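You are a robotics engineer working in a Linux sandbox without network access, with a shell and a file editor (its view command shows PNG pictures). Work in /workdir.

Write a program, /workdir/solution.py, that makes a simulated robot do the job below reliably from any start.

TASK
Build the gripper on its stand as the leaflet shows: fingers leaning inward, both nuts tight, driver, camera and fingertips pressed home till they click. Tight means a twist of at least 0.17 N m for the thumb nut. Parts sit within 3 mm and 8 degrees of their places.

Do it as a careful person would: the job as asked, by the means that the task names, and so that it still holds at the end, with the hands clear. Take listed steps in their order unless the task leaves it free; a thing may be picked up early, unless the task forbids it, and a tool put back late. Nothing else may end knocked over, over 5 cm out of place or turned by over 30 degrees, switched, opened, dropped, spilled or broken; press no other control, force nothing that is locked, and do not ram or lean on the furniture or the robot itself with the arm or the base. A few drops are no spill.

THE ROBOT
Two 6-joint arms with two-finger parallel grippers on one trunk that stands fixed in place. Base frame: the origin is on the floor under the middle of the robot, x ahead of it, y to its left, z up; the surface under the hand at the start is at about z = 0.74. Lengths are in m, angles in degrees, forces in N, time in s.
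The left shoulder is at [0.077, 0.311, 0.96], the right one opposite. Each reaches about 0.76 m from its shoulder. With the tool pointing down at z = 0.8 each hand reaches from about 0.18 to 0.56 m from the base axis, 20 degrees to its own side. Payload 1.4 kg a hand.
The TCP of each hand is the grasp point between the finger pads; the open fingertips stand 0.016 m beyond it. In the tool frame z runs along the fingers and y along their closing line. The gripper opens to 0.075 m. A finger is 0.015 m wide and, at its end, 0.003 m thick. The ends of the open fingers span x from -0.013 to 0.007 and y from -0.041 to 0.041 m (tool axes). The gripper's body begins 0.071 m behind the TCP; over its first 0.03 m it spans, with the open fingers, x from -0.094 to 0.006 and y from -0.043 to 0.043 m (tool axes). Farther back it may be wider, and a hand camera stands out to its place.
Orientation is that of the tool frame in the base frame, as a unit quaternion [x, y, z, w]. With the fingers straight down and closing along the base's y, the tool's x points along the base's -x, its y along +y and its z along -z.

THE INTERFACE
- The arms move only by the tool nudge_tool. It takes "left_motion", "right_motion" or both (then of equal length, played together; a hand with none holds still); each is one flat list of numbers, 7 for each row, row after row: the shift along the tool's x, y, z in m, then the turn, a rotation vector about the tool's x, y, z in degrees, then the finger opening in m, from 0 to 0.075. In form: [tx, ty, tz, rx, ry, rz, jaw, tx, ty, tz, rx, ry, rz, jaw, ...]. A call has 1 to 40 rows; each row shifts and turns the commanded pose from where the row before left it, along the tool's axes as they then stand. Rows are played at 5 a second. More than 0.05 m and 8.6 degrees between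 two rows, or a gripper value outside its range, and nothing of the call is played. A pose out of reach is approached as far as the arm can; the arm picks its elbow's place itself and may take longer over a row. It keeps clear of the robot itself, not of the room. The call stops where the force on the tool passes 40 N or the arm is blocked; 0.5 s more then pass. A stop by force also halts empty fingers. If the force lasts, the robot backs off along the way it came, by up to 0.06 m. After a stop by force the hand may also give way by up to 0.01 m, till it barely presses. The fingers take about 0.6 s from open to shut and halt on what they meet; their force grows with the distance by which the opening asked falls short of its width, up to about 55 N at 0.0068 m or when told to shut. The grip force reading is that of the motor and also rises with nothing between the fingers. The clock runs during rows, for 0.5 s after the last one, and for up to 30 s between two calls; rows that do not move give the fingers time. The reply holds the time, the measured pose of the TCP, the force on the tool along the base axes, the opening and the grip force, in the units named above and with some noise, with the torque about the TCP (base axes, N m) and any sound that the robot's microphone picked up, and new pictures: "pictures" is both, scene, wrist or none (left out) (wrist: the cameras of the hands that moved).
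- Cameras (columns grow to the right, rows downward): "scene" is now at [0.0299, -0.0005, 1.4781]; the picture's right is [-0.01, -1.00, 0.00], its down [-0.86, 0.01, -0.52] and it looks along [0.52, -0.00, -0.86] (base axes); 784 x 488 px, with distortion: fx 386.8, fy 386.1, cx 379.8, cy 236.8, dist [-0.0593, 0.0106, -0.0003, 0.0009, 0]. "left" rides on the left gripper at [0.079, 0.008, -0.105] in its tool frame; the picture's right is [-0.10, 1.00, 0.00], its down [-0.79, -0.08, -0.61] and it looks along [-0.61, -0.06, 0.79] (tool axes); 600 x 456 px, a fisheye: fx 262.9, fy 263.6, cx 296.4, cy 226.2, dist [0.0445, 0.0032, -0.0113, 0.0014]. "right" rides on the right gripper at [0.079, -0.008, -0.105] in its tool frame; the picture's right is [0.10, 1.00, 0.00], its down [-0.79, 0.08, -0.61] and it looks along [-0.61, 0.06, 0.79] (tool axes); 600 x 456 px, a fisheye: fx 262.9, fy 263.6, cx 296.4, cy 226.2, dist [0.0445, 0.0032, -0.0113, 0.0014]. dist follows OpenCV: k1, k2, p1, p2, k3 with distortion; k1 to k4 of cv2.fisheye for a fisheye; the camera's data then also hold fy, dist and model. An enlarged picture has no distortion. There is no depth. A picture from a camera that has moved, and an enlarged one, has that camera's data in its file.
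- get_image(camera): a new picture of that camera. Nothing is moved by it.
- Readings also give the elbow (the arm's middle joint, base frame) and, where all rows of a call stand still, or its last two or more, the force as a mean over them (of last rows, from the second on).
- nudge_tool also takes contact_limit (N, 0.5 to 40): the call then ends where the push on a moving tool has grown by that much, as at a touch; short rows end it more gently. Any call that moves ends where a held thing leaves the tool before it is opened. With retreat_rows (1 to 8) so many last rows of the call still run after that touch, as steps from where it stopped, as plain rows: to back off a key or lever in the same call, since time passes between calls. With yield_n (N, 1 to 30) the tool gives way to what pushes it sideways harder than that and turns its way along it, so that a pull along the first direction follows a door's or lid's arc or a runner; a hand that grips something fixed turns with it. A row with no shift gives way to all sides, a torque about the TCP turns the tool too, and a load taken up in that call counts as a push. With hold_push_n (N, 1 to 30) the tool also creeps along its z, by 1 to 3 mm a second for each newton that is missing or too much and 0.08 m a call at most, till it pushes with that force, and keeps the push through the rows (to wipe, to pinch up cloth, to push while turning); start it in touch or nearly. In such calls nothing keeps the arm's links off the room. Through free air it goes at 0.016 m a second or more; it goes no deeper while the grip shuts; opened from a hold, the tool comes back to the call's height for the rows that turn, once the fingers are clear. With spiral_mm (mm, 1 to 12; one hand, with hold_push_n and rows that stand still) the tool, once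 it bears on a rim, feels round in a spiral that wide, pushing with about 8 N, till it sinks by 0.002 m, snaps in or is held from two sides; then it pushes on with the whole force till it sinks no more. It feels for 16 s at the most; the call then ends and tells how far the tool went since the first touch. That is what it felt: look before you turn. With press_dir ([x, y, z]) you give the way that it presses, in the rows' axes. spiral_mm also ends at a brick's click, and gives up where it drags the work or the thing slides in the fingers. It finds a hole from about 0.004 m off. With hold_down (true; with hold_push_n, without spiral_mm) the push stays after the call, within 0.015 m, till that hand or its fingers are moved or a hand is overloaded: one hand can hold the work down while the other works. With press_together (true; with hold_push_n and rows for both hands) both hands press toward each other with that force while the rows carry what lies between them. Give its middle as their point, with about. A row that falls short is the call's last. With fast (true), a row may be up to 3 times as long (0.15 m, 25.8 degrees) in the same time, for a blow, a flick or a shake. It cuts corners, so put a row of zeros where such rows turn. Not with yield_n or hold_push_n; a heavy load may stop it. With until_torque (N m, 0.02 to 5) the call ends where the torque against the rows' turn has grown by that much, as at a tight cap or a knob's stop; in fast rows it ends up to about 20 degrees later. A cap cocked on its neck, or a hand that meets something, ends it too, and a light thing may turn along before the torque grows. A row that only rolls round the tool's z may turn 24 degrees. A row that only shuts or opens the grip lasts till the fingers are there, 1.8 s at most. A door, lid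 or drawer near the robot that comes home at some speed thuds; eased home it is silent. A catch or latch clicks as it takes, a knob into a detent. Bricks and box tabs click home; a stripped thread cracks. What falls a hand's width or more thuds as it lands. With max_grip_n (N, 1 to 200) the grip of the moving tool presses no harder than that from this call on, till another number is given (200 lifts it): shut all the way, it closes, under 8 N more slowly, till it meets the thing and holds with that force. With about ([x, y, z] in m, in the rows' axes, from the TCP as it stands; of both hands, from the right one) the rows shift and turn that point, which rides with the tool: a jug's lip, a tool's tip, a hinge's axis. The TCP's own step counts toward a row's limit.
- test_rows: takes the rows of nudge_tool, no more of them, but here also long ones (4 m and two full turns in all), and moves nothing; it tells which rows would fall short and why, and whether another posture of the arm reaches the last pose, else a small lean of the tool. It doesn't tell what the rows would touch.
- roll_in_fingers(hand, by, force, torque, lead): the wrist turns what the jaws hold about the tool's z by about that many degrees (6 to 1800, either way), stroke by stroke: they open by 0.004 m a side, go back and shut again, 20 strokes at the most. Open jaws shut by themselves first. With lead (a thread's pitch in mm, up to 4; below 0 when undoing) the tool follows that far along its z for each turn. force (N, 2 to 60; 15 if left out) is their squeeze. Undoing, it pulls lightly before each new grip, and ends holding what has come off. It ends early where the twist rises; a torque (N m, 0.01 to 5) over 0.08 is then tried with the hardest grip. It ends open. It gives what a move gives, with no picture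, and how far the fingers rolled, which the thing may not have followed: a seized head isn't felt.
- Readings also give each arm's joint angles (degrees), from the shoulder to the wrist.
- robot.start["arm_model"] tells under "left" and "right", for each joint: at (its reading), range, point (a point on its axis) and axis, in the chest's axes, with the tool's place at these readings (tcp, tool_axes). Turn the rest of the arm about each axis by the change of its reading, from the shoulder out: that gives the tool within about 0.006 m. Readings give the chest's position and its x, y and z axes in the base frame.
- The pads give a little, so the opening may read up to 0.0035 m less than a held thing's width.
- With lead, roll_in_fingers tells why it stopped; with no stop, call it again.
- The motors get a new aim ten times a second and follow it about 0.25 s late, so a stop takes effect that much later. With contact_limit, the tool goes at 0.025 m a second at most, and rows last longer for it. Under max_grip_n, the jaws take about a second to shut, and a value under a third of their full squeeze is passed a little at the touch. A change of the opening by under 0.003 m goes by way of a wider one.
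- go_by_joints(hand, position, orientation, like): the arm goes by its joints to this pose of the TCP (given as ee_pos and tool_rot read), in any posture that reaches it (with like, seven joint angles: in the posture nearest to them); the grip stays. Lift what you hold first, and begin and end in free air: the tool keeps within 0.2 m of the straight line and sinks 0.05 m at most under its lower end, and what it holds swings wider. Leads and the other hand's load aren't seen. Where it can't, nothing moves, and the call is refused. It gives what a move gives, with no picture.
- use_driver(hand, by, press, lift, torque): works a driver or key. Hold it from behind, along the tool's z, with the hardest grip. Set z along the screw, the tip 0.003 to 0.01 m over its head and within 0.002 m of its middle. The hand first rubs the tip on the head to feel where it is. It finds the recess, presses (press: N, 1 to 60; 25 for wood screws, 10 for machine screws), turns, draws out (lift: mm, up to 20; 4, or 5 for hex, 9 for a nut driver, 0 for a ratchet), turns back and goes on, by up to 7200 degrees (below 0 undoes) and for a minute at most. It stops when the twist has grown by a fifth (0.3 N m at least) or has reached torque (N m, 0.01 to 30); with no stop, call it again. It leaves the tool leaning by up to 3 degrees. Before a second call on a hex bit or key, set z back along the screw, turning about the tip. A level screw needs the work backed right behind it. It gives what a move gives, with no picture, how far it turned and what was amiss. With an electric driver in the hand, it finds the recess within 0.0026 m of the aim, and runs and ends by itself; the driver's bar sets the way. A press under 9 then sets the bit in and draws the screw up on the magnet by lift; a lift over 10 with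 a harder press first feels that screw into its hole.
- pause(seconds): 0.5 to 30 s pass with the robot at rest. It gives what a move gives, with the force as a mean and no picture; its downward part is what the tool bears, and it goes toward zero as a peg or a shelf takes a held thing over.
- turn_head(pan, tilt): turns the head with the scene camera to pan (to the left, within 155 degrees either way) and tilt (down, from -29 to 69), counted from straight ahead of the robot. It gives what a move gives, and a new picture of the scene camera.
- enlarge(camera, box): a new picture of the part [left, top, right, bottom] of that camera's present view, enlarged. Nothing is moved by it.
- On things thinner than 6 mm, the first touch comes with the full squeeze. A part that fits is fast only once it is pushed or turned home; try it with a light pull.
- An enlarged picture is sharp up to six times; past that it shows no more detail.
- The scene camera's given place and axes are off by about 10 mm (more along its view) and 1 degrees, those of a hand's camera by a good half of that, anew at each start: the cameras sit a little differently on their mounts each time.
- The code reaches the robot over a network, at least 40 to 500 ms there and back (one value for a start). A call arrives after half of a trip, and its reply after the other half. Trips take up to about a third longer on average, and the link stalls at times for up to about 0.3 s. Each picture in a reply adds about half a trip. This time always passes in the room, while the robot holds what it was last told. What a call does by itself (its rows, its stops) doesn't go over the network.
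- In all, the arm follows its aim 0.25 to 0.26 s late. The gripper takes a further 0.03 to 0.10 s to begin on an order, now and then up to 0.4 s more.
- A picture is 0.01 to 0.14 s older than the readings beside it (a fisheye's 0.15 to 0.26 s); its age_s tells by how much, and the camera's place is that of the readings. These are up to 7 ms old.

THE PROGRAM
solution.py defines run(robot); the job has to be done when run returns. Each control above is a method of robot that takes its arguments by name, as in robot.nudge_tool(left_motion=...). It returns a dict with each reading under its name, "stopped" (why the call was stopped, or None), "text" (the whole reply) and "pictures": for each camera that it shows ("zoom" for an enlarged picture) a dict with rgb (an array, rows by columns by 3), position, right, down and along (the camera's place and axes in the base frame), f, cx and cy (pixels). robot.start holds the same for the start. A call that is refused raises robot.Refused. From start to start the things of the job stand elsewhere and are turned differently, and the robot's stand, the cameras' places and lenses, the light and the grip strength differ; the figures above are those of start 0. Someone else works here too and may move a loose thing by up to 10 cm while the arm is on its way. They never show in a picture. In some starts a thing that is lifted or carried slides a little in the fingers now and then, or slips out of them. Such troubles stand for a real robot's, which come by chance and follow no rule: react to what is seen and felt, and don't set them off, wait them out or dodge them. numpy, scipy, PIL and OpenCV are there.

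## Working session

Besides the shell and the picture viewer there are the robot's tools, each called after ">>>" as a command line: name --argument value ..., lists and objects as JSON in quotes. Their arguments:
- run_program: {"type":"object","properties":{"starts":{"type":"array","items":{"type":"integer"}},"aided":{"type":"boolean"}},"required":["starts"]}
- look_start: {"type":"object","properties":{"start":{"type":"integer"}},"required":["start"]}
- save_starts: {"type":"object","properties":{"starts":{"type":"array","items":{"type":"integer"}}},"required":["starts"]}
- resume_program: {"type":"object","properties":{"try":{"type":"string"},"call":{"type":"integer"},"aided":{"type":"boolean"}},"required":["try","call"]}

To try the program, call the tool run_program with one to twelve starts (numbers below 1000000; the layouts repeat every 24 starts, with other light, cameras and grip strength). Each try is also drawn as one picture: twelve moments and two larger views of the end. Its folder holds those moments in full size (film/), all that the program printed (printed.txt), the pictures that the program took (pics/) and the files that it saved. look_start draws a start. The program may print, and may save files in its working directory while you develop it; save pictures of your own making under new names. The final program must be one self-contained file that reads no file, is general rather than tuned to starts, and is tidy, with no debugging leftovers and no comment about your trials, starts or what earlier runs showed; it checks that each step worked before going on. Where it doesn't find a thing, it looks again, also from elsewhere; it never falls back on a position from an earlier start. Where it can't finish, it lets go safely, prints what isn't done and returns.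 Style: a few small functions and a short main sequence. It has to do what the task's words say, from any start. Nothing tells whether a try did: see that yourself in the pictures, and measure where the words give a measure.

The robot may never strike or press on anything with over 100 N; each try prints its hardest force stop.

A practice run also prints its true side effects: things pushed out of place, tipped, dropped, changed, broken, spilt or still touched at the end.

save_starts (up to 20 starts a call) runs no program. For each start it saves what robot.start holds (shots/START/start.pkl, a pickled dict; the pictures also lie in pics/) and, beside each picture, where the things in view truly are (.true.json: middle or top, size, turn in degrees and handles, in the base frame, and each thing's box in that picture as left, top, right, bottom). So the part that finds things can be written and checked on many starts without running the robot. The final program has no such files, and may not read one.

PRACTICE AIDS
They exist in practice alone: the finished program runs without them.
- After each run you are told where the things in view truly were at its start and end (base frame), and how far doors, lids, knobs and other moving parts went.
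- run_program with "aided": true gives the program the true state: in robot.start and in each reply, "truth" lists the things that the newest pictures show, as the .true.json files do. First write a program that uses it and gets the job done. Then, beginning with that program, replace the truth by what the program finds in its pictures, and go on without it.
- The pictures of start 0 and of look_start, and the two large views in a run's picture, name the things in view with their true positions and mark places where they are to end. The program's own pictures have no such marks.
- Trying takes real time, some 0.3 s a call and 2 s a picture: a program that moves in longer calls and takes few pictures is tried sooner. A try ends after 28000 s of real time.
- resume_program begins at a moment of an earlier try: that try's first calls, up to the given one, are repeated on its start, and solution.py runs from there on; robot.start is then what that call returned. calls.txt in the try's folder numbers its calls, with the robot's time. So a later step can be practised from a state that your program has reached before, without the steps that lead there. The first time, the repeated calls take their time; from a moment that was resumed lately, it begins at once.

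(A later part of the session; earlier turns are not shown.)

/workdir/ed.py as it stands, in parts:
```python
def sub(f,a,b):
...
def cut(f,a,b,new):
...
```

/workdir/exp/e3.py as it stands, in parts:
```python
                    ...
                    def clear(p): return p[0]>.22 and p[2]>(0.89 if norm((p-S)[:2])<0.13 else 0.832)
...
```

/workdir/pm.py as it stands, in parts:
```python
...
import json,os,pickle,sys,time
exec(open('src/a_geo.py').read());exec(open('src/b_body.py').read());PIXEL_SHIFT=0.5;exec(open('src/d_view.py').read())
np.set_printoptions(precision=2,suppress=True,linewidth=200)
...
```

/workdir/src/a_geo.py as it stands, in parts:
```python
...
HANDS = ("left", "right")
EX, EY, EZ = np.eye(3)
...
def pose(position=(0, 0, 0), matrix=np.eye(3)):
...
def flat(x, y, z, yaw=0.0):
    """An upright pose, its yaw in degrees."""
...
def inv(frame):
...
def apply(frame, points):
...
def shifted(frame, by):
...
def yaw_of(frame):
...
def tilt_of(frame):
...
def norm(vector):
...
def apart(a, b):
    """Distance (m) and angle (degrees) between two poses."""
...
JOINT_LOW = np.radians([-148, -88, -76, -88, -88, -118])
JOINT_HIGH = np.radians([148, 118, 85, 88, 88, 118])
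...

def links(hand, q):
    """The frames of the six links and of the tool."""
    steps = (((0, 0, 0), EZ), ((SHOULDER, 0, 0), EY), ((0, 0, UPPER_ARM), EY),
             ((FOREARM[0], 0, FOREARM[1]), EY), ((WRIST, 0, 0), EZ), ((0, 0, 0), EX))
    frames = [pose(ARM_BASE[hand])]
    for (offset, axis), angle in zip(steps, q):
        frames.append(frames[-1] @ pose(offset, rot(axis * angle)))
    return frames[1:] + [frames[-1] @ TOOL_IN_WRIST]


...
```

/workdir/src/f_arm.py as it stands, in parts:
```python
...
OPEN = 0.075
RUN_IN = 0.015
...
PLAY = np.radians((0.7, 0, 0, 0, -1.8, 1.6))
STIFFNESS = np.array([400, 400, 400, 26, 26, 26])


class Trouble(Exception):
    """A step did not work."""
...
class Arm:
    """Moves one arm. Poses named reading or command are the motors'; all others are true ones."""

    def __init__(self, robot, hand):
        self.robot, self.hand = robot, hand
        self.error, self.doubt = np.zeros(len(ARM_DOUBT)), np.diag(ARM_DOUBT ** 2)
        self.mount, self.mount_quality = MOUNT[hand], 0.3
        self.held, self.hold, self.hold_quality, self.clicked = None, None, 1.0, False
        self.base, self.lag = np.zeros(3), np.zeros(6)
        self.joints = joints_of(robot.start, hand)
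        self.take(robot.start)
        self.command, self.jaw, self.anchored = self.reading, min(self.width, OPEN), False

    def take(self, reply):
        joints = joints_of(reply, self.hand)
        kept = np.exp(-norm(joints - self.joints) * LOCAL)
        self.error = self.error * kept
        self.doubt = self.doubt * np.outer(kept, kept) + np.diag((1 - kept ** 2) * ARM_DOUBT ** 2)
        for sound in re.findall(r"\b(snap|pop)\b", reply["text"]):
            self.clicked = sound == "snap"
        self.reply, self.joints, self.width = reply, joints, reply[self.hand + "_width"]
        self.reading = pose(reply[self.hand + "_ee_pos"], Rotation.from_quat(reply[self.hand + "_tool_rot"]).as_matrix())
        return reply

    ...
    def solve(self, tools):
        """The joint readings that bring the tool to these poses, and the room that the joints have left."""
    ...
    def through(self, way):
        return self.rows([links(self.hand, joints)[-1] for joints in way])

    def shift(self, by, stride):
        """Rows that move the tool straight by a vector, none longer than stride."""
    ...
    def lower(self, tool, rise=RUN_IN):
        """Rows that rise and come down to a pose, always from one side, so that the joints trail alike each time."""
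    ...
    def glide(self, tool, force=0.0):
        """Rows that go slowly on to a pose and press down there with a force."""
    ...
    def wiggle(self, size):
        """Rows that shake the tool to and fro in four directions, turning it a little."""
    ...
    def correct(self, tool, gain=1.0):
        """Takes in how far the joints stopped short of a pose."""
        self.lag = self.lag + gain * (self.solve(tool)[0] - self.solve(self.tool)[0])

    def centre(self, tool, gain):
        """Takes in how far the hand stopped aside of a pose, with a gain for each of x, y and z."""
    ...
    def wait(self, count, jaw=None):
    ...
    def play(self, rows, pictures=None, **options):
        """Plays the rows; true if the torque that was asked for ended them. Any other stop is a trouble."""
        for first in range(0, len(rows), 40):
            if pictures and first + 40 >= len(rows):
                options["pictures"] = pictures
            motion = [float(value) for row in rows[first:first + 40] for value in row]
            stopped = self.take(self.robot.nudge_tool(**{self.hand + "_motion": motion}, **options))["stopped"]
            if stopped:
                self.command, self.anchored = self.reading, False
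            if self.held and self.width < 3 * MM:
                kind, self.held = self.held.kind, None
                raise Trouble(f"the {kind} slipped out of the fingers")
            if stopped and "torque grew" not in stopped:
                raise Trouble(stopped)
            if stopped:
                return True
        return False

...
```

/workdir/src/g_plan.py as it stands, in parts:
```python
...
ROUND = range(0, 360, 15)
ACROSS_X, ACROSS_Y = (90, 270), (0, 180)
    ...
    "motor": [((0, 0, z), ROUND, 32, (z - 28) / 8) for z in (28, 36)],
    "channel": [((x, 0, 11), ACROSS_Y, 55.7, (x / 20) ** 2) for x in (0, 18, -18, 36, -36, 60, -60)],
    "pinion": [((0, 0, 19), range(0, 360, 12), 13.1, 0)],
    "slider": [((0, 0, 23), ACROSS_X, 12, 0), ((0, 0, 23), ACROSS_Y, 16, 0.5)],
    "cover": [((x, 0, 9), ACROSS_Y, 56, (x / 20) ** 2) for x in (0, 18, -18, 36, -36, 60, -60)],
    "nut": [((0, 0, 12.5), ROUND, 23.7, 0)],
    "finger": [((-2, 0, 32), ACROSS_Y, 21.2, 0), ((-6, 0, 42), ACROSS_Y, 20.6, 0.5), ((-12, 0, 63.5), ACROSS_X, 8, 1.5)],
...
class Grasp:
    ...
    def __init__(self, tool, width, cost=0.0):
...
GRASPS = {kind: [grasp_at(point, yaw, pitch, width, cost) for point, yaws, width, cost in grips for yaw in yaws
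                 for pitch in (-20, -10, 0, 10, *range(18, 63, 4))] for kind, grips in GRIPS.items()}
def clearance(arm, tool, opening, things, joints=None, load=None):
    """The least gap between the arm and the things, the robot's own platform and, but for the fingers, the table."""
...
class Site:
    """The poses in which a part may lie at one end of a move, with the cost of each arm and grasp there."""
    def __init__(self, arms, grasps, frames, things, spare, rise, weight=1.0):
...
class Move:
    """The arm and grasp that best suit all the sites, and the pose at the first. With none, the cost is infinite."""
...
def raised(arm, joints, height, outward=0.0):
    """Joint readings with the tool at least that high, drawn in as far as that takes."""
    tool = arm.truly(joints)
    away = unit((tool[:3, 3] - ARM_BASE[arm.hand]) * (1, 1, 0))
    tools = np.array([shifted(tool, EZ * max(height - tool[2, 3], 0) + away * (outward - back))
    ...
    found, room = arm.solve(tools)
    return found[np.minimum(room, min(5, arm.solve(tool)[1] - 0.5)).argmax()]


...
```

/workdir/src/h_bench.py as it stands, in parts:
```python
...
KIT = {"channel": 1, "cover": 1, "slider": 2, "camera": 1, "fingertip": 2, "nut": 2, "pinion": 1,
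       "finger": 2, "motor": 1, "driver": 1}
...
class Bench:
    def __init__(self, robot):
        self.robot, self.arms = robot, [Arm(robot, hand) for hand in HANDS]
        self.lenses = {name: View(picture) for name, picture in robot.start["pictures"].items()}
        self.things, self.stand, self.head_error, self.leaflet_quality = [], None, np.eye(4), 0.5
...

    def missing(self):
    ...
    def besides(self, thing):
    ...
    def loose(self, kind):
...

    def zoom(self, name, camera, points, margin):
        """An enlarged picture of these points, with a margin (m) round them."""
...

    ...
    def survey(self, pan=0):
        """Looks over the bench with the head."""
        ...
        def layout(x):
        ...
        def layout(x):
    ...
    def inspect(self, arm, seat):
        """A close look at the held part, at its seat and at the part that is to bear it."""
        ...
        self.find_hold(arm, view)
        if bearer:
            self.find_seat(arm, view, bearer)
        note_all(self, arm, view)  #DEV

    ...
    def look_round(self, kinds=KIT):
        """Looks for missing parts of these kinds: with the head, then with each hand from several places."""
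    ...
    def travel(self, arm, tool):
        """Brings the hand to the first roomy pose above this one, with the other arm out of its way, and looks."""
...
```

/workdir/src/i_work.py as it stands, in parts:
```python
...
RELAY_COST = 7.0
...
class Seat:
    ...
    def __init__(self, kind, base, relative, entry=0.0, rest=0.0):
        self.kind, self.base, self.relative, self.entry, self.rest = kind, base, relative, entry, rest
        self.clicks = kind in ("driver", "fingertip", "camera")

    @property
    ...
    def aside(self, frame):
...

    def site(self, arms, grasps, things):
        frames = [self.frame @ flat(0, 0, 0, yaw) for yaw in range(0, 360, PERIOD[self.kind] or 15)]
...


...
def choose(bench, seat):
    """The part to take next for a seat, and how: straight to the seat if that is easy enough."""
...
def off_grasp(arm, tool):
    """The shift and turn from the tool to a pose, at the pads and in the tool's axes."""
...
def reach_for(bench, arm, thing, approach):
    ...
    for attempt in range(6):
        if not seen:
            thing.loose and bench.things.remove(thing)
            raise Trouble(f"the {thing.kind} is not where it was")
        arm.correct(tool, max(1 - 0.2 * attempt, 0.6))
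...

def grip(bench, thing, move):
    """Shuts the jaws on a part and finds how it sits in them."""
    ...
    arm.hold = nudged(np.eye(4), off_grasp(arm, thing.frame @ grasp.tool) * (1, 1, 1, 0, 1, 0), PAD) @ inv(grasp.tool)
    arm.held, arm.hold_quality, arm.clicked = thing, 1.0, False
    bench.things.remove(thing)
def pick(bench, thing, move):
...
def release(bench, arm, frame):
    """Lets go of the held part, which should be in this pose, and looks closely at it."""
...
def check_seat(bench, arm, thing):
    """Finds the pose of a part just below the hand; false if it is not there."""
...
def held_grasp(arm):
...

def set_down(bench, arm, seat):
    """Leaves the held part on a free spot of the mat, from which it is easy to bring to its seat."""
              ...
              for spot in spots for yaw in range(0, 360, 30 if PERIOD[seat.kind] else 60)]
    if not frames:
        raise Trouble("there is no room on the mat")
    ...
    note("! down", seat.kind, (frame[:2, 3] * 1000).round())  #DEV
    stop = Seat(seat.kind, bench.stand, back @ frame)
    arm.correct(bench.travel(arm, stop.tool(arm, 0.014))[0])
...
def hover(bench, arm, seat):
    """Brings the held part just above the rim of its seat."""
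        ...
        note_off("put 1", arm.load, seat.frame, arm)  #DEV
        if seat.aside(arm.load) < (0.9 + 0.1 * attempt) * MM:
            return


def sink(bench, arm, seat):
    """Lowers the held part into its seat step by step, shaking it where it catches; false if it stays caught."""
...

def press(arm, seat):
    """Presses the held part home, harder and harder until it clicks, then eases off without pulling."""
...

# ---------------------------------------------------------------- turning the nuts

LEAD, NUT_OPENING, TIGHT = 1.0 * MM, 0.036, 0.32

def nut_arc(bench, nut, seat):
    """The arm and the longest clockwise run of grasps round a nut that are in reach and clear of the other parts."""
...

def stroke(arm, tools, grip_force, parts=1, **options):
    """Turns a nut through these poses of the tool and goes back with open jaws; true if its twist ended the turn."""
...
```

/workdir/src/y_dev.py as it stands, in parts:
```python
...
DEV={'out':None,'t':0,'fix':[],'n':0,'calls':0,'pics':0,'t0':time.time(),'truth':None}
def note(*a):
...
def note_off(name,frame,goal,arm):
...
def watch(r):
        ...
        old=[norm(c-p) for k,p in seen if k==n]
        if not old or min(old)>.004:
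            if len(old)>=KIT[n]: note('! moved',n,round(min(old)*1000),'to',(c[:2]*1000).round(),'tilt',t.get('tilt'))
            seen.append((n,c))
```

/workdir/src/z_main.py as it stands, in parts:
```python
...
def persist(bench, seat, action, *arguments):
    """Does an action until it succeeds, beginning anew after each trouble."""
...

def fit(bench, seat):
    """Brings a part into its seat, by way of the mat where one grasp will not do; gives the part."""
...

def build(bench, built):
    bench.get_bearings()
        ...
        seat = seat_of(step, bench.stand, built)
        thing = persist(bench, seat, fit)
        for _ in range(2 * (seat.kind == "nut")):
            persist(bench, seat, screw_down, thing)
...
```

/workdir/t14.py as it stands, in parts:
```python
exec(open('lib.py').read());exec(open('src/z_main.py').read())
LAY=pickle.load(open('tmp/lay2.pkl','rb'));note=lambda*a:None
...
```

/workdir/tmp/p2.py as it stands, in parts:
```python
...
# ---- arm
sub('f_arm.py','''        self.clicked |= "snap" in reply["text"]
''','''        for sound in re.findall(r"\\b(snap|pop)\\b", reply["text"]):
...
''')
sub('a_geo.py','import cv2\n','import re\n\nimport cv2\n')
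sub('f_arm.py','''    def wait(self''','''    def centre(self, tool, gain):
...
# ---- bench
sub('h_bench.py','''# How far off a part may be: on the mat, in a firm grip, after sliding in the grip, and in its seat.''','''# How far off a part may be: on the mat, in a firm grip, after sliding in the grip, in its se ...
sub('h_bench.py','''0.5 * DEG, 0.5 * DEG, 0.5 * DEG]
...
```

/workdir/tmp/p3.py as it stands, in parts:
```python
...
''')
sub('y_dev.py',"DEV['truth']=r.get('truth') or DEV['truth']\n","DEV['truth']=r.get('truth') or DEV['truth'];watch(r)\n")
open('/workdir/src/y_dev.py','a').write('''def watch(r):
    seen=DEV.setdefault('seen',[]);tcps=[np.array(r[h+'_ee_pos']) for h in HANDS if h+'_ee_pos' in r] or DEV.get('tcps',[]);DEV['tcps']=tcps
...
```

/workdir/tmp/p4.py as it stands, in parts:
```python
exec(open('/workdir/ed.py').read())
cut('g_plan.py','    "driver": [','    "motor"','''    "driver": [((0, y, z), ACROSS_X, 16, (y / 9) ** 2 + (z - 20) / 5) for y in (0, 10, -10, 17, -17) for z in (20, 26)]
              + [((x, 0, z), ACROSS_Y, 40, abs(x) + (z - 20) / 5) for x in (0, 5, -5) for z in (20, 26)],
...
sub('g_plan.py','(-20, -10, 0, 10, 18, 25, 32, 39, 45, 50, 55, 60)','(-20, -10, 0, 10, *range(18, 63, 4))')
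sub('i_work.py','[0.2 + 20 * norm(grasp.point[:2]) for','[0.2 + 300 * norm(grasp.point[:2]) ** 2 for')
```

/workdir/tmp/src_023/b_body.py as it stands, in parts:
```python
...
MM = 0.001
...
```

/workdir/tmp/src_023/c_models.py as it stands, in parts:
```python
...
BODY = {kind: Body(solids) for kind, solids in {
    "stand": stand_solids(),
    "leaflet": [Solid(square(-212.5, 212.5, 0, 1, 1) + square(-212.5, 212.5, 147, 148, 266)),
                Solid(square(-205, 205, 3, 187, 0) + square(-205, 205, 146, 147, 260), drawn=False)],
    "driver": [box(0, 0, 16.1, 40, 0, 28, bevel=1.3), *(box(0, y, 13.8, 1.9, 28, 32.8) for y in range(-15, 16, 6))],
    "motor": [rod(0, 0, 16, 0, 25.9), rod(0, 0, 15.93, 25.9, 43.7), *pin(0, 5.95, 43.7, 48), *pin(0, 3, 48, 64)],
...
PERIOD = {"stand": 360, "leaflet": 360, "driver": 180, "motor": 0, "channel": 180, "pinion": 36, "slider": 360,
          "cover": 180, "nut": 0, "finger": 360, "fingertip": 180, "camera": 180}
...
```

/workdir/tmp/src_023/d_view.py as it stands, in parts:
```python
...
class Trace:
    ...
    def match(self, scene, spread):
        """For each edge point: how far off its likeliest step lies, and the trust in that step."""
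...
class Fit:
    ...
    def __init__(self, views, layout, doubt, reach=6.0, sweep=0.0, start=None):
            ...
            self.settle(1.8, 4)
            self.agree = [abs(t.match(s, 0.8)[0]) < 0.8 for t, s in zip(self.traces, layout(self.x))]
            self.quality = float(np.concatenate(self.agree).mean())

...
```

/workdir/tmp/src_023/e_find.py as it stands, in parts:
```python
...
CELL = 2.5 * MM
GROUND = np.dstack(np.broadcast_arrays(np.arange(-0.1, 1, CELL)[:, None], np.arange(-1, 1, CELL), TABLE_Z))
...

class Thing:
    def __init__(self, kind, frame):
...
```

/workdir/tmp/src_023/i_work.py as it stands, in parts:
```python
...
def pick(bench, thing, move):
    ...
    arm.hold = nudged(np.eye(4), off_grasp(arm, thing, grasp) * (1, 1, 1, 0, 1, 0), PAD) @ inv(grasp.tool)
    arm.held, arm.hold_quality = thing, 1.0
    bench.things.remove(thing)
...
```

```bash
cd /workdir && cat > tmp/p5.py <<'EOF'
exec(open('/workdir/ed.py').read())
# grips
sub('g_plan.py','((x, 0, 11), ACROSS_Y, 55.7','((x, 0, 10), ACROSS_Y, 55.7')
sub('g_plan.py','((x, 0, 9), ACROSS_Y, 56','((x, 0, 8), ACROSS_Y, 56')
sub('g_plan.py','((0, 0, 12.5), ROUND','((0, 0, 10.5), ROUND')
sub('g_plan.py','((0, 0, 19), range','((0, 0, 18.5), range')
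sub('g_plan.py','    return found[np.minimum(room, min(5, arm.solve(tool)[1] - 0.5)).argmax()]','    return within_limits(found[np.minimum(room, min(5, arm.solve(tool)[1] - 0.5)).argmax()])')
sub('a_geo.py','def links(hand','''def within_limits(q):
    return np.clip(q, JOINT_LOW + np.radians((0, 0, 7, 0, 0, 0)), JOINT_HIGH)


def links(hand''')
sub('f_arm.py','[links(self.hand, joints)[-1] for joints in way]','[links(self.hand, within_limits(joints))[-1] for joints in way]')
sub('f_arm.py','''        self.lag = self.lag + gain * (self.solve(tool)[0] - self.solve(self.tool)[0])''','''        self.lag = np.clip(self.lag + gain * (self.solve(tool)[0] - self.solve(self.tool)[0]), -MOST_LAG, MOST_LAG)''')
sub('f_arm.py','STIFFNESS = np.array([400, 400, 400, 26, 26, 26])\n','STIFFNESS = np.array([400, 400, 400, 26, 26, 26])\nMOST_LAG = np.radians((2, 4, 8, 6, 4, 4))\n')
cut('f_arm.py','            stopped = self.take(self.robot.nudge','            if self.held and','''            reply = self.take(self.robot.nudge_tool(**{self.hand + "_motion": motion}, **options))
            distance, angle = apart(self.reading, links(self.hand, self.joints)[-1] if first + 40 < len(rows) else self.command)
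            strayed = "out of reach" in reply["text"] or distance > 0.06 or angle > 20
            stopped = reply["stopped"] or strayed and "the arm fell short of its way"
            if stopped:
                self.command, self.anchored, self.lag = self.reading, False, np.zeros(6)
''')
sub('f_arm.py','''            distance, angle = apart(self.reading, links(self.hand, self.joints)[-1] if first + 40 < len(rows) else self.command)
            strayed = "out of reach" in reply["text"] or distance > 0.06 or angle > 20
''','''            strayed = "out of reach" in reply["text"] or last and apart(self.reading, self.command)[0] > 0.06
''')
sub('f_arm.py','''            if pictures and first + 40 >= len(rows):
''','''            last = first + 40 >= len(rows)
            if pictures and last:
''')
# vision
sub('d_view.py','''            self.agree = [abs(t.match(s, 0.8)[0]) < 0.8 for t, s in zip(self.traces, layout(self.x))]
            self.quality = float(np.concatenate(self.agree).mean())''','''            agree = np.concatenate([abs(t.match(s, 0.8)[0]) < 0.8 for t, s in zip(self.traces, layout(self.x))])
            self.quality = agree.sum() / max(len(agree), 40)''')
sub('h_bench.py','''        if bearer:
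''','''        if bearer and seat.height(arm.load) > seat.entry - 2 * MM:
''')
# work
sub('i_work.py','''    def site(self''','''    def holds(self, frame):
        """Whether a part in this pose is as far in as it slides by itself."""
        return self.height(frame) < self.rest + 2.2 * MM and self.aside(frame) < (8 if self.movable else 2.5) * MM

    def site(self''')
sub('i_work.py','''        self.clicks = kind in ("driver", "fingertip", "camera")
''','''        self.clicks, self.movable = kind in ("driver", "fingertip", "camera"), kind in ("slider", "finger", "fingertip")
''')
sub('i_work.py','arm.held, arm.hold_quality, arm.clicked = thing, 1.0, False','arm.held, arm.hold_quality = thing, 1.0')
sub('i_work.py','''            thing.loose and bench.things.remove(thing)
''','''            bench.forget(thing)
''')
sub('h_bench.py','''    def zoom(self''','''    def forget(self, thing):
        if thing.loose:
            self.things.remove(thing)

    @property
    def clicked(self):
        """Whether the last catch that was heard took hold."""
        return self.sounds[-1:] == ["snap"]

    def zoom(self''')
sub('h_bench.py','''        self.robot, self.arms = robot, [Arm(robot, hand) for hand in HANDS]
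''','''        self.robot, self.sounds = robot, []
        self.arms = [Arm(robot, hand, self.sounds) for hand in HANDS]
''')
sub('f_arm.py','''    def __init__(self, robot, hand):
        self.robot, self.hand = robot, hand
''','''    def __init__(self, robot, hand, sounds):
        self.robot, self.hand, self.sounds = robot, hand, sounds
''')
sub('f_arm.py','self.held, self.hold, self.hold_quality, self.clicked = None, None, 1.0, False','self.held, self.hold, self.hold_quality = None, None, 1.0')
cut('f_arm.py','        for sound in re','        self.reply, self.joints','''        self.sounds += re.findall(r"\\b(snap|pop)\\b", reply["text"])
''')
cut('i_work.py','def set_down','    if not frames','''def free_poses(bench, kind):
    """Poses for a part on the mat, in front of the stand or beside it, with room all round."""
    taken = ~bench.mat * np.uint8(1)
    for thing in bench.things:
        cv2.fillConvexPoly(taken, cv2.convexHull(cells_of(apply(thing.frame, thing.body.corners))[:, ::-1]), 1)
    free, body, back = cv2.distanceTransform(1 - taken, cv2.DIST_L2, 5) * CELL, BODY[kind], inv(bench.stand.frame)
    frames = [flat(*spot, yaw) @ pose(-body.middle * (1, 1, 0)) for spot in GROUND[::16, ::16][free[::16, ::16] > 0.035]
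              if spot[0] > 0.23 and apply(back, spot)[1] < 0.03 and norm(apply(back, spot)) < 0.5
              for yaw in range(0, 360, 30 if PERIOD[kind] else 60)]
    return [frame for frame in frames if free[tuple(cells_of(apply(frame, body.probes)).T)].min() > 0.022]


def set_down(bench, arm, seat):
    """Leaves the held part on a free spot of the mat, from which it is easy to bring to its seat."""
    frames = free_poses(bench, seat.kind)
''')
sub('i_work.py','bench.stand, back @ frame)','bench.stand, inv(bench.stand.frame) @ frame)')
sub('e_find.py','''class Thing:''','''def cells_of(points):
    return ((points - GROUND[0, 0])[:, :2] / CELL).round().astype(np.int32)


class Thing:''')
cut('i_work.py','def press(arm','# ---------------------------------------------------------------- turning','''def press(bench, arm, seat):
    """Presses the held part home, harder and harder until it clicks, then eases off without pulling."""
    for force in (7, 14, 21, 28, 34):
        arm.play(arm.glide(seat.tool(arm, 0.0), force) + (arm.wiggle(MM) if force > 25 else []) + arm.wait(1))
        note_off("put 4", arm.load, seat.frame, arm)  #DEV
        if bench.clicked:
            break
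        arm.centre(seat.tool(arm, 0.0), (0.6, 0.6, 0))
    if force > 10:
        arm.play(arm.glide(seat.tool(arm, 0.0), 10))


def leave(bench, arm, seat):
    """Lets go of the part in its seat, pressing it home first if it is one that clicks."""
    if seat.clicks:
        press(bench, arm, seat)
    thing, level = arm.held, shifted(seat.frame, EZ * seat.rest * (not bench.clicked))
    found = release(bench, arm, shifted(level, (arm.load - level)[:3, 3] * (0.7, 0.7, 0) * seat.movable))
    note_off("SEAT", thing.frame, seat.frame, arm)  #DEV
    if not found and not bench.clicked:
        bench.forget(thing)
        raise Trouble(f"the {thing.kind} is not to be seen in its seat")


def put(bench, arm, seat):
    """Puts the held part in its seat."""
    aim, _ = bench.travel(arm, seat.tool(arm, seat.entry + 0.012))
    bench.inspect(arm, seat)
    note_off("put 0", arm.load, seat.frame, arm)  #DEV
    arm.correct(aim)
    for _ in range(4):
        tool = seat.tool(arm, 0.0)
        if arm.solve(tool)[1] < 1 or clearance(arm, tool, arm.width + 0.005, bench.things) < 0:
            raise Trouble(f"the {seat.kind} cannot reach its seat as it is held")
        hover(bench, arm, seat)
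        if sink(bench, arm, seat):
            return leave(bench, arm, seat)
        arm.play(arm.glide(seat.tool(arm, seat.entry + 3 * MM)))
    raise Trouble(f"the {seat.kind} does not go into its seat")


def move_in_place(bench, thing):
    """The best way to take hold of a part on the stand."""
    move = Move(Site(bench.arms, GRASPS[thing.kind], [thing.frame], bench.besides(thing), 0.012, 0.045))
    if np.isinf(move.cost):
        raise Trouble(f"no hand gets at the {thing.kind}")
    return move


def look_in_seat(bench, seat):
    """Looks whether a missing part is in its seat already."""
    thing = Thing(seat.kind, shifted(seat.frame, EZ * seat.rest))
    move = move_in_place(bench, thing)
    move.arm.wait(0, min(move.opening + 0.02, OPEN))
    bench.things.append(thing)
    bench.travel(move.arm, shifted(thing.frame @ move.grasp.tool, EZ * 0.04))
    if not check_seat(bench, move.arm, thing):
        bench.forget(thing)


''')
sub('i_work.py','''        if seat.aside(arm.load) < (0.9 + 0.1 * attempt) * MM:
            return
''','''        if seat.aside(arm.load) < (0.9 + 0.1 * attempt) * MM:
            return
    if seat.aside(arm.load) > 5 * MM:
        raise Trouble(f"the {seat.kind} does not come over its seat")
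''')
sub('i_work.py','1.0 * MM, 0.036, 0.32','1.0 * MM, 0.036, 0.42')
cut('i_work.py','def stroke(',None,'''def stroke(arm, tools, torque=None):
    """Turns a nut through these poses of the tool, and goes back with open jaws.

    Without a torque the grip is light, and slips once the nut is down. With one, true tells that the nut withstood it."""
    def rows(poses, count=1):
        joints = arm.solve(poses)[0] + arm.lag
        return arm.through([way for a, b in zip(joints, joints[1:]) for way in np.linspace(a, b, count + 1)[1:]])

    if torque:
        arm.play(arm.wait(1, 0.0), max_grip_n=200)
        if abs(arm.width - 23 * MM) > 2 * MM:
            raise Trouble("the grip missed the nut")
        tight = arm.play(rows(tools, 3) + arm.wait(1), until_torque=torque)
        note("TIGHT", tight, off_grasp(arm, tools[-1])[:3] * 1000, np.array(arm.reply[arm.hand + "_wrist_torque"]), yaw_of(arm.tool @ inv(tools[0])))  #DEV
        arm.play(arm.wait(1, NUT_OPENING))
        if tight:
            return True
    else:
        arm.play(arm.wait(1, 0.0) + rows(tools) + arm.wait(1) + arm.wait(1, NUT_OPENING), max_grip_n=12)
    arm.centre(tools[-1], 0.25)
    arm.play(rows(tools[::-1]))
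    arm.centre(tools[0], 0.25)
    return False


def screw_down(bench, nut, seat):
    """Runs a nut down, then turns it with the hardest grip until it withstands the twist, or slips even in that."""
    arm, grasps = nut_arc(bench, nut, seat)
    drop, forced = LEAD * (len(grasps) - 1) / 45, 0.0
    arm.wait(0, NUT_OPENING)
    arm.centre(bench.travel(arm, shifted(nut.frame @ grasps[0], EZ * RUN_IN))[0], 1.0)
    arm.play(arm.lower(nut.frame @ grasps[0]))
    for _ in range(12 + int(seat.rest / drop / 2)):
        if not check_seat(bench, arm, nut):
            raise Trouble("the nut is not to be seen on its stud")
        height = (nut.frame - seat.frame)[2, 3]
        nut.frame = shifted(seat.frame, EZ * max(height, 0))
        note("NUT", height * 1000, off_grasp(arm, nut.frame @ grasps[0])[:3] * 1000, arm.hand, tilt_of(-grasps[0]), len(grasps), true_yaw(nut))  #DEV
        if height > 0.3 * MM + drop:
            for _ in range(min(int((height - 0.15 * MM) / drop), 6)):
                nut.frame = shifted(nut.frame, -EZ * drop)
                stroke(arm, nut.frame @ grasps)
        elif stroke(arm, nut.frame @ grasps, TIGHT) or (forced := forced + drop) > 1.5 * LEAD:
            return arm.play(arm.shift(EZ * 0.03, 0.006))
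    raise Trouble("the nut does not come tight")
''')
open('/workdir/src/y_dev.py','a').write('''def true_yaw(th):
    T=[t for t in DEV['truth'] or [] if th.kind==t['name'].split()[-1] and norm(t['centre']-th.middle)<.02]
    return T and T[0]['yaw']
''')
sub('y_dev.py',"if not old or min(old)>.004:\n            if len(old)>=KIT[n]:","if not old or min(old)>.004:\n            if len(old)>=KIT[n] and (min(old)<.105 or t.get('tilt')):")
cut('z_main.py','def fit(','def build','''def fetch(bench, seat):
    """Takes a part to its seat, or, where one grasp will not do, to a better place on the mat."""
    thing, move = choose(bench, seat)
    pick(bench, thing, move)
    onward = Move(seat.site(*held_grasp(move.arm), bench.things))
    if onward.cost < Move(seat.site(bench.arms, GRASPS[seat.kind], bench.things)).cost + RELAY_COST + 1:
        move.arm.hold = move.arm.hold @ inv(onward.frame) @ seat.frame
        put(bench, move.arm, seat)
    else:
        set_down(bench, move.arm, seat)


def fit(bench, seat):
    """Works on until a part is seen in its seat and, if it is to click, has clicked; gives the part."""
    bench.survey()
    if seat.kind in bench.missing():
        look_in_seat(bench, seat)
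    if not bench.loose(seat.kind):
        bench.look_round([seat.kind])
    for _ in range(5):
        thing = min(bench.loose(seat.kind), key=lambda thing: norm((thing.frame - seat.frame)[:3, 3]), default=None)
        if not thing or not (seat.holds(thing.frame) or seat.clicks and bench.clicked):
            fetch(bench, seat)
        elif seat.clicks and not bench.clicked:
            move = move_in_place(bench, thing)
            grip(bench, thing, move)
            move.arm.play(move.arm.glide(seat.tool(move.arm, 5 * MM)))
            leave(bench, move.arm, seat)
        else:
            if not seat.movable and seat.kind != "motor":
                thing.frame = shifted(seat.frame, EZ * seat.rest * (not seat.clicks))
            thing.loose = False
            return thing
    raise Trouble(f"the {seat.kind} does not stay in its seat")


''')
sub('z_main.py','''        thing = persist(bench, seat, fit)
''','''        bench.sounds.clear()
        thing = persist(bench, seat, fit)
''')
EOF
python tmp/p5.py; ./mk.sh
```

```text
1889 solution.py
```

>>> run_program --starts '[59,42,44,30]' --aided true

```text
start 59: the program ran to its end; ended at 1737 s after 697 calls; force stops 0; side effects: none; picture: runs/025_start59/film.png
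truly, at the start (base frame, m): gear motor middle [0.342, 0.156, 0.772], turned -70.0 degrees; guide channel middle [0.479, 0.228, 0.748], turned -45.0 degrees; pinion middle [0.363, -0.07, 0.751], turned -2.0 degrees; slotted cover middle [0.391, -0.304, 0.744], turned 33.0 degrees; toothed slider middle [0.524, 0.361, 0.757], turned 136.0 degrees; gripper finger middle [0.569, -0.268, 0.774], turned 96.0 degrees; toothed slider middle [0.384, 0.024, 0.757], turned -80.0 degrees; gripper finger middle [0.544, -0.359, 0.774], turned 68.0 degrees; motor driver middle [0.587, 0.049, 0.756], turned 137.0 degrees; thumb nut middle [0.634, -0.103, 0.747], turned -81.0 degrees; rubber fingertip middle [0.635, -0.063, 0.753], turned 81.0 degrees; thumb nut middle [0.407, -0.122, 0.747], turned 73.0 degrees; rubber fingertip middle [0.556, -0.431, 0.753], turned 128.0 degrees; palm camera middle [0.318, 0.034, 0.754], turned 147.0 degrees
truly, at the end (base frame, m): gear motor middle [0.535, -0.1, 0.798], turned -80.0 degrees; guide channel middle [0.535, -0.1, 0.818], turned -90.0 degrees; pinion middle [0.535, -0.1, 0.826], turned -61.0 degrees; slotted cover middle [0.535, -0.1, 0.83], turned 90.0 degrees; toothed slider middle [0.536, -0.082, 0.833], turned 89.0 degrees; gripper finger middle [0.536, -0.067, 0.87], turned 90.0 degrees; toothed slider middle [0.535, -0.117, 0.833], turned -91.0 degrees; gripper finger middle [0.535, -0.13, 0.87], turned -91.0 degrees; motor driver middle [0.535, -0.063, 0.783], turned 89.0 degrees; thumb nut middle [0.535, -0.166, 0.841], turned 8.0 degrees; rubber fingertip middle [0.691, -0.063, 0.753], turned 79.0 degrees; thumb nut middle [0.535, -0.034, 0.841], turned -15.0 degrees; rubber fingertip middle [0.535, -0.12, 0.903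], turned 88.0 degrees; palm camera middle [0.318, 0.034, 0.754], turned 147.0 degrees
trouble: the fingertip is not where it was
trouble: stopped in row 5 (right hand): the held thing left the tool; the commanded pose is now the measured one
trouble: no fingertip is in sight and within reach
trouble: no fingertip is in sight and within reach
trouble: no fingertip is in sight and within reach
trouble: no fingertip is in sight and within reach
trouble: no fingertip is in sight and within reach
trouble: no fingertip is in sight and within reach
trouble: no fingertip is in sight and within reach
trouble: no fingertip is in sight and within reach

start 42: the program ran to its end; ended at 1899 s after 773 calls; force stops 0; side effects: none; picture: runs/025_start42/film.png
truly, at the start (base frame, m): gear motor middle [0.329, 0.197, 0.772], turned 44.0 degrees; guide channel middle [0.537, 0.081, 0.748], turned 175.0 degrees; pinion middle [0.618, -0.184, 0.751], turned -103.0 degrees; slotted cover middle [0.409, -0.305, 0.744], turned -74.0 degrees; toothed slider middle [0.356, 0.12, 0.757], turned 7.0 degrees; gripper finger middle [0.497, -0.316, 0.774], turned -177.0 degrees; toothed slider middle [0.358, -0.067, 0.757], turned -79.0 degrees; gripper finger middle [0.412, -0.146, 0.774], turned -89.0 degrees; motor driver middle [0.422, 0.043, 0.756], turned -24.0 degrees; thumb nut middle [0.544, -0.264, 0.747], turned 161.0 degrees; rubber fingertip middle [0.475, -0.511, 0.753], turned 57.0 degrees; thumb nut middle [0.309, -0.263, 0.747], turned -93.0 degrees; rubber fingertip middle [0.473, -0.416, 0.753], turned 167.0 degrees; palm camera middle [0.452, 0.21, 0.754], turned -34.0 degrees
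truly, at the end (base frame, m): gear motor middle [0.535, -0.1, 0.798], turned 41.0 degrees; guide channel middle [0.535, -0.1, 0.818], turned -90.0 degrees; pinion middle [0.535, -0.1, 0.826], turned -125.0 degrees; slotted cover middle [0.535, -0.1, 0.83], turned 90.0 degrees; toothed slider middle [0.535, -0.083, 0.833], turned 89.0 degrees; gripper finger middle [0.536, -0.07, 0.87], turned 89.0 degrees; toothed slider middle [0.536, -0.115, 0.833], turned -90.0 degrees; gripper finger middle [0.536, -0.128, 0.87], turned -90.0 degrees; motor driver middle [0.535, -0.063, 0.783], turned -91.0 degrees; thumb nut middle [0.535, -0.034, 0.841], turned 150.0 degrees; rubber fingertip middle [0.536, -0.118, 0.903], turned 89.0 degrees; thumb nut middle [0.535, -0.166, 0.841], turned -166.0 degrees; rubber fingertip middle [0.536, -0.08, 0.903], turned 88.0 degrees; palm camera middle [0.473, 0.238, 0.751], turned -47.0 degrees
trouble: the camera slipped out of the fingers
trouble: no camera is in sight and within reach
trouble: no camera is in sight and within reach
trouble: no camera is in sight and within reach
trouble: no camera is in sight and within reach
trouble: no camera is in sight and within reach
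trouble: no camera is in sight and within reach
trouble: no camera is in sight and within reach

start 44: the program ran to its end; ended at 1699 s after 617 calls; force stops 0; side effects: none; picture: runs/025_start44/film.png
truly, at the start (base frame, m): gear motor middle [0.343, 0.206, 0.772], turned 106.0 degrees; guide channel middle [0.413, 0.32, 0.748], turned -173.0 degrees; pinion middle [0.584, 0.126, 0.751], turned -78.0 degrees; slotted cover middle [0.322, -0.142, 0.744], turned -115.0 degrees; toothed slider middle [0.653, 0.288, 0.757], turned -91.0 degrees; gripper finger middle [0.653, -0.072, 0.774], turned -156.0 degrees; toothed slider middle [0.53, 0.235, 0.757], turned 36.0 degrees; gripper finger middle [0.531, -0.325, 0.774], turned -163.0 degrees; motor driver middle [0.296, 0.062, 0.756], turned -10.0 degrees; thumb nut middle [0.554, 0.012, 0.747], turned -81.0 degrees; rubber fingertip middle [0.597, -0.052, 0.753], turned 28.0 degrees; thumb nut middle [0.582, -0.097, 0.747], turned 61.0 degrees; rubber fingertip middle [0.438, -0.18, 0.753], turned 75.0 degrees; palm camera middle [0.479, 0.432, 0.754], turned -13.0 degrees
truly, at the end (base frame, m): gear motor middle [0.485, 0.0, 0.798], turned 150.0 degrees; guide channel middle [0.485, 0.0, 0.818], turned 90.0 degrees; pinion middle [0.485, 0.0, 0.826], turned -86.0 degrees; slotted cover middle [0.485, 0.0, 0.83], turned -90.0 degrees; toothed slider middle [0.486, -0.016, 0.833], turned -91.0 degrees; gripper finger middle [0.485, 0.029, 0.87], turned 90.0 degrees; toothed slider middle [0.485, 0.016, 0.833], turned 90.0 degrees; gripper finger middle [0.486, -0.029, 0.87], turned -91.0 degrees; motor driver middle [0.485, 0.037, 0.783], turned -90.0 degrees; thumb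 nut middle [0.485, -0.066, 0.841], turned -5.0 degrees; rubber fingertip middle [0.485, 0.019, 0.903], turned 87.0 degrees; thumb nut middle [0.485, 0.066, 0.841], turned 36.0 degrees; rubber fingertip middle [0.486, -0.018, 0.903], turned 88.0 degrees; palm camera middle [0.439, 0.0, 0.799], turned -90.0 degrees
trouble: the driver is not where it was
trouble: the driver is not where it was
trouble: the driver is not where it was

start 30: the program ran to its end; ended at 1767 s after 629 calls; force stops 0; side effects: none; picture: runs/025_start30/film.png
truly, at the start (base frame, m): gear motor middle [0.294, 0.178, 0.772], turned -70.0 degrees; guide channel middle [0.378, 0.324, 0.748], turned -69.0 degrees; pinion middle [0.651, -0.131, 0.751], turned 48.0 degrees; slotted cover middle [0.446, -0.461, 0.744], turned 91.0 degrees; toothed slider middle [0.504, 0.197, 0.757], turned -173.0 degrees; gripper finger middle [0.55, -0.176, 0.774], turned -14.0 degrees; toothed slider middle [0.631, 0.161, 0.757], turned -136.0 degrees; gripper finger middle [0.531, -0.276, 0.774], turned 92.0 degrees; motor driver middle [0.545, 0.327, 0.756], turned -155.0 degrees; thumb nut middle [0.401, 0.077, 0.747], turned 65.0 degrees; rubber fingertip middle [0.57, -0.098, 0.753], turned -125.0 degrees; thumb nut middle [0.451, -0.204, 0.747], turned 20.0 degrees; rubber fingertip middle [0.583, -0.329, 0.753], turned 61.0 degrees; palm camera middle [0.628, -0.062, 0.754], turned -99.0 degrees
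truly, at the end (base frame, m): gear motor middle [0.485, -0.05, 0.798], turned -112.0 degrees; guide channel middle [0.485, -0.05, 0.818], turned -90.0 degrees; pinion middle [0.484, -0.05, 0.826], turned -102.0 degrees; slotted cover middle [0.485, -0.05, 0.83], turned -90.0 degrees; toothed slider middle [0.484, -0.062, 0.833], turned -89.0 degrees; gripper finger middle [0.486, -0.019, 0.87], turned 89.0 degrees; toothed slider middle [0.485, -0.032, 0.833], turned 89.0 degrees; gripper finger middle [0.484, -0.075, 0.87], turned -89.0 degrees; motor driver middle [0.485, -0.013, 0.783], turned 90.0 degrees; thumb nut middle [0.485, 0.016, 0.841], turned 36.0 degrees; rubber fingertip middle [0.484, -0.065, 0.903], turned -89.0 degrees; thumb nut middle [0.485, -0.116, 0.841], turned -97.0 degrees; rubber fingertip middle [0.485, -0.029, 0.903], turned 87.0 degrees; palm camera middle [0.439, -0.05, 0.799], turned -90.0 degrees
```

```bash
cd /workdir; python st.py 025 | cut -c1-1800
```

```text
025_start30 fintR26:k2<26 ! down fingertip [ 300. -480.]> driL22:k2h3s1p1* motR22:k2h2s2 chalL38:k2h12s10w6 pinR46:k2<145 ! down pinion [ 300. -440.]> pinR0:k1h3s2 sliL42:k2h5s2 sliL38:k3h10s4w4 covR22:k1h2s3w1 nutR0:k1h4s2(S 0.2 -0.1 6.3 0.5 0.1 0.0)ttttTT nutL22:k2h2s2(S -0.0 -0.3 5.8 -0.1 0.1 -0.0)ttTT finR22:k1h4s2w1 finR30:k2h3s3w2 fintR26:k2h2s1p3* fintR30:k2h2s1p3* camR50:k1<605 ! down camera [ 300. -480.]> camR38:k2h3s1p1* END 1767s real 1716

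025_start42 driR30:k1h3s1w1p1* motR30:k3h4s2 chalR46:k2h4s5 pinR38:k2<98 ! down pinion [ 340. -520.]> pinR22:k1<108 ! down pinion [ 340. -520.]> pinR22:k1<117 ! down pinion [ 340. -520.]> pinR22:k1h2s3w1 sliR22:k2h3s2w1 sliL46:k2h2s2 covR38:k2h2s3w1 nutR22:k2h2s1w1(S -0.1 -0.4 6.3 0.1 0.3 -0.0)tttTT nutR34:k1h1s2(S -0.2 -0.3 5.9 -0.0 -0.1 0.0)tttttttttTT finR30:k1h1s2 finR34:k1h2s2w1 fintR30:k1h3s1p5*(S 1.2 2.3 -0.3 -3.0 0.4 -0.5) fintR34:k1h3s1p3*(S -1.3 -3.4 -0.4 1.6 -1.2 -0.7) camL42:k1<744 ! moved camera 35 to [473. 238.] tilt 90><744 >> nudge_tool ['heard: thud', 'stopped in row 13 (left hand): the held thing left the tool; the commanded pose is now the measured><744 TROUBLE the camera slipped out of the fingers><767 TROUBLE no camera is in sight and within reach><768 TROUBLE no camera is in sight and within reach><769 TROUBLE no camera is in sight and within reach><770 TROUBLE no camera is in sight and within reach><771 TROUBLE no camera is in sight and within reach><772 TROUBLE no camera is in sight and within reach><773 TROUBLE no camera is in sight and within reach><773 line 1813, in persist raise Trouble(f"the {seat.kind} gave too much trouble") <run_path>.Trouble: the camera gave too much trouble> END 1899s real 1752

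025_start44 nutL26:k1<26 ! down nut [260. -80.]> driR30:k2h2s1w1p1*<52 >> nudge_tool ['heard: pop']> driL34:k1<56 TROUBLE the driver is not where it was> driL30:k1<63 TROUBLE the driver is not where it was> driL30:k1<70 TROUBLE the driver is not where it was> driL22:k2p1* motL22:k2h3s2 chalL30:k2h1s4w2 pinL26:k2h2s2w2 sliL34:k2h2s2 sliL22:k2h2s2w1 covR26:k2h2s3w2 nutR0:k3h3s2w1(S 0.3 0.3 6.3 1.8 0.4 -0.2)TT nutR30:k2h1s2(S -0.1 0.0 5.8 -0.2 0.1 -0.0)tttTT finR26:k2h6s2w1 finR42:k1<508 ! down finger [298. 157.]> finL30:k2h3s2w1(S 0.9 -2.1 0.3 -0.4 0.1 0.0) fintR30:k1h3s1p4* fintR34:k2h8s2w2p1* camL38:k2h3s1p1* END 1699s real 1596

025_start59 nutR42:k1<22 ! moved fingertip 56 to [691. -63.] tilt 0><25 ! down nut [ 340. -560.]> fintR42:<34 TROUBLE the fingertip is not where it was> driL46:k2h5s2w2p1* motR22:k1h3s2 chalL10:k1<97 ! down channel [340. 160.]> chalR34:k2h3s6w4 pinR22:k2h2s3 sliR22:k2h1s2w1 sliL46:k1h2s2 covR34:k1h1s3 nutR22:k1h3s2(S -0.0 0.1 6.2 0.1 0.4 -0.0)TT nutR30:k1h5s2(S -0.1 -0.0 5.7 -0.0 0.1 -0.0)ttttttttT<566 >> nudge_tool ['stopped in row 5 (right hand): the held thing left the tool; the commanded pose is now the measured one']><566 TROUBLE stopped in row 5 (right hand): the held thing left the tool; the commanded pose is now the measured one>tT finR26:k1h3s2 finR30:k1h9s8w6(S -0.7 0.6 1.4 0.7 0.1 0.0) fintR30:k2h2s2p5*(S 2.0 2.4 -0.6 -3.4 -0.7 -0.1)<688 TROUBLE no fingertip is in sight and within reach><691 TROUBLE no fingertip is in sight and within reach><692 TROUBLE no fingertip is in sight and within reach><693 TROUBLE no fingertip is in sight and within reach><694 TROUBLE no fingertip is in sight and within reach><695 TROUBLE no fingertip is in sight and within reach><696 TROUBLE no fingertip is in sight and within reach><697 TROUBLE no fingertip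 is in sight and within reach><697 e 1813, in persist raise Trouble(f"the {seat.kind} gave too much trouble") <run_path>.Trouble: the fingertip gave too much trouble> END 1737s real 1626
```

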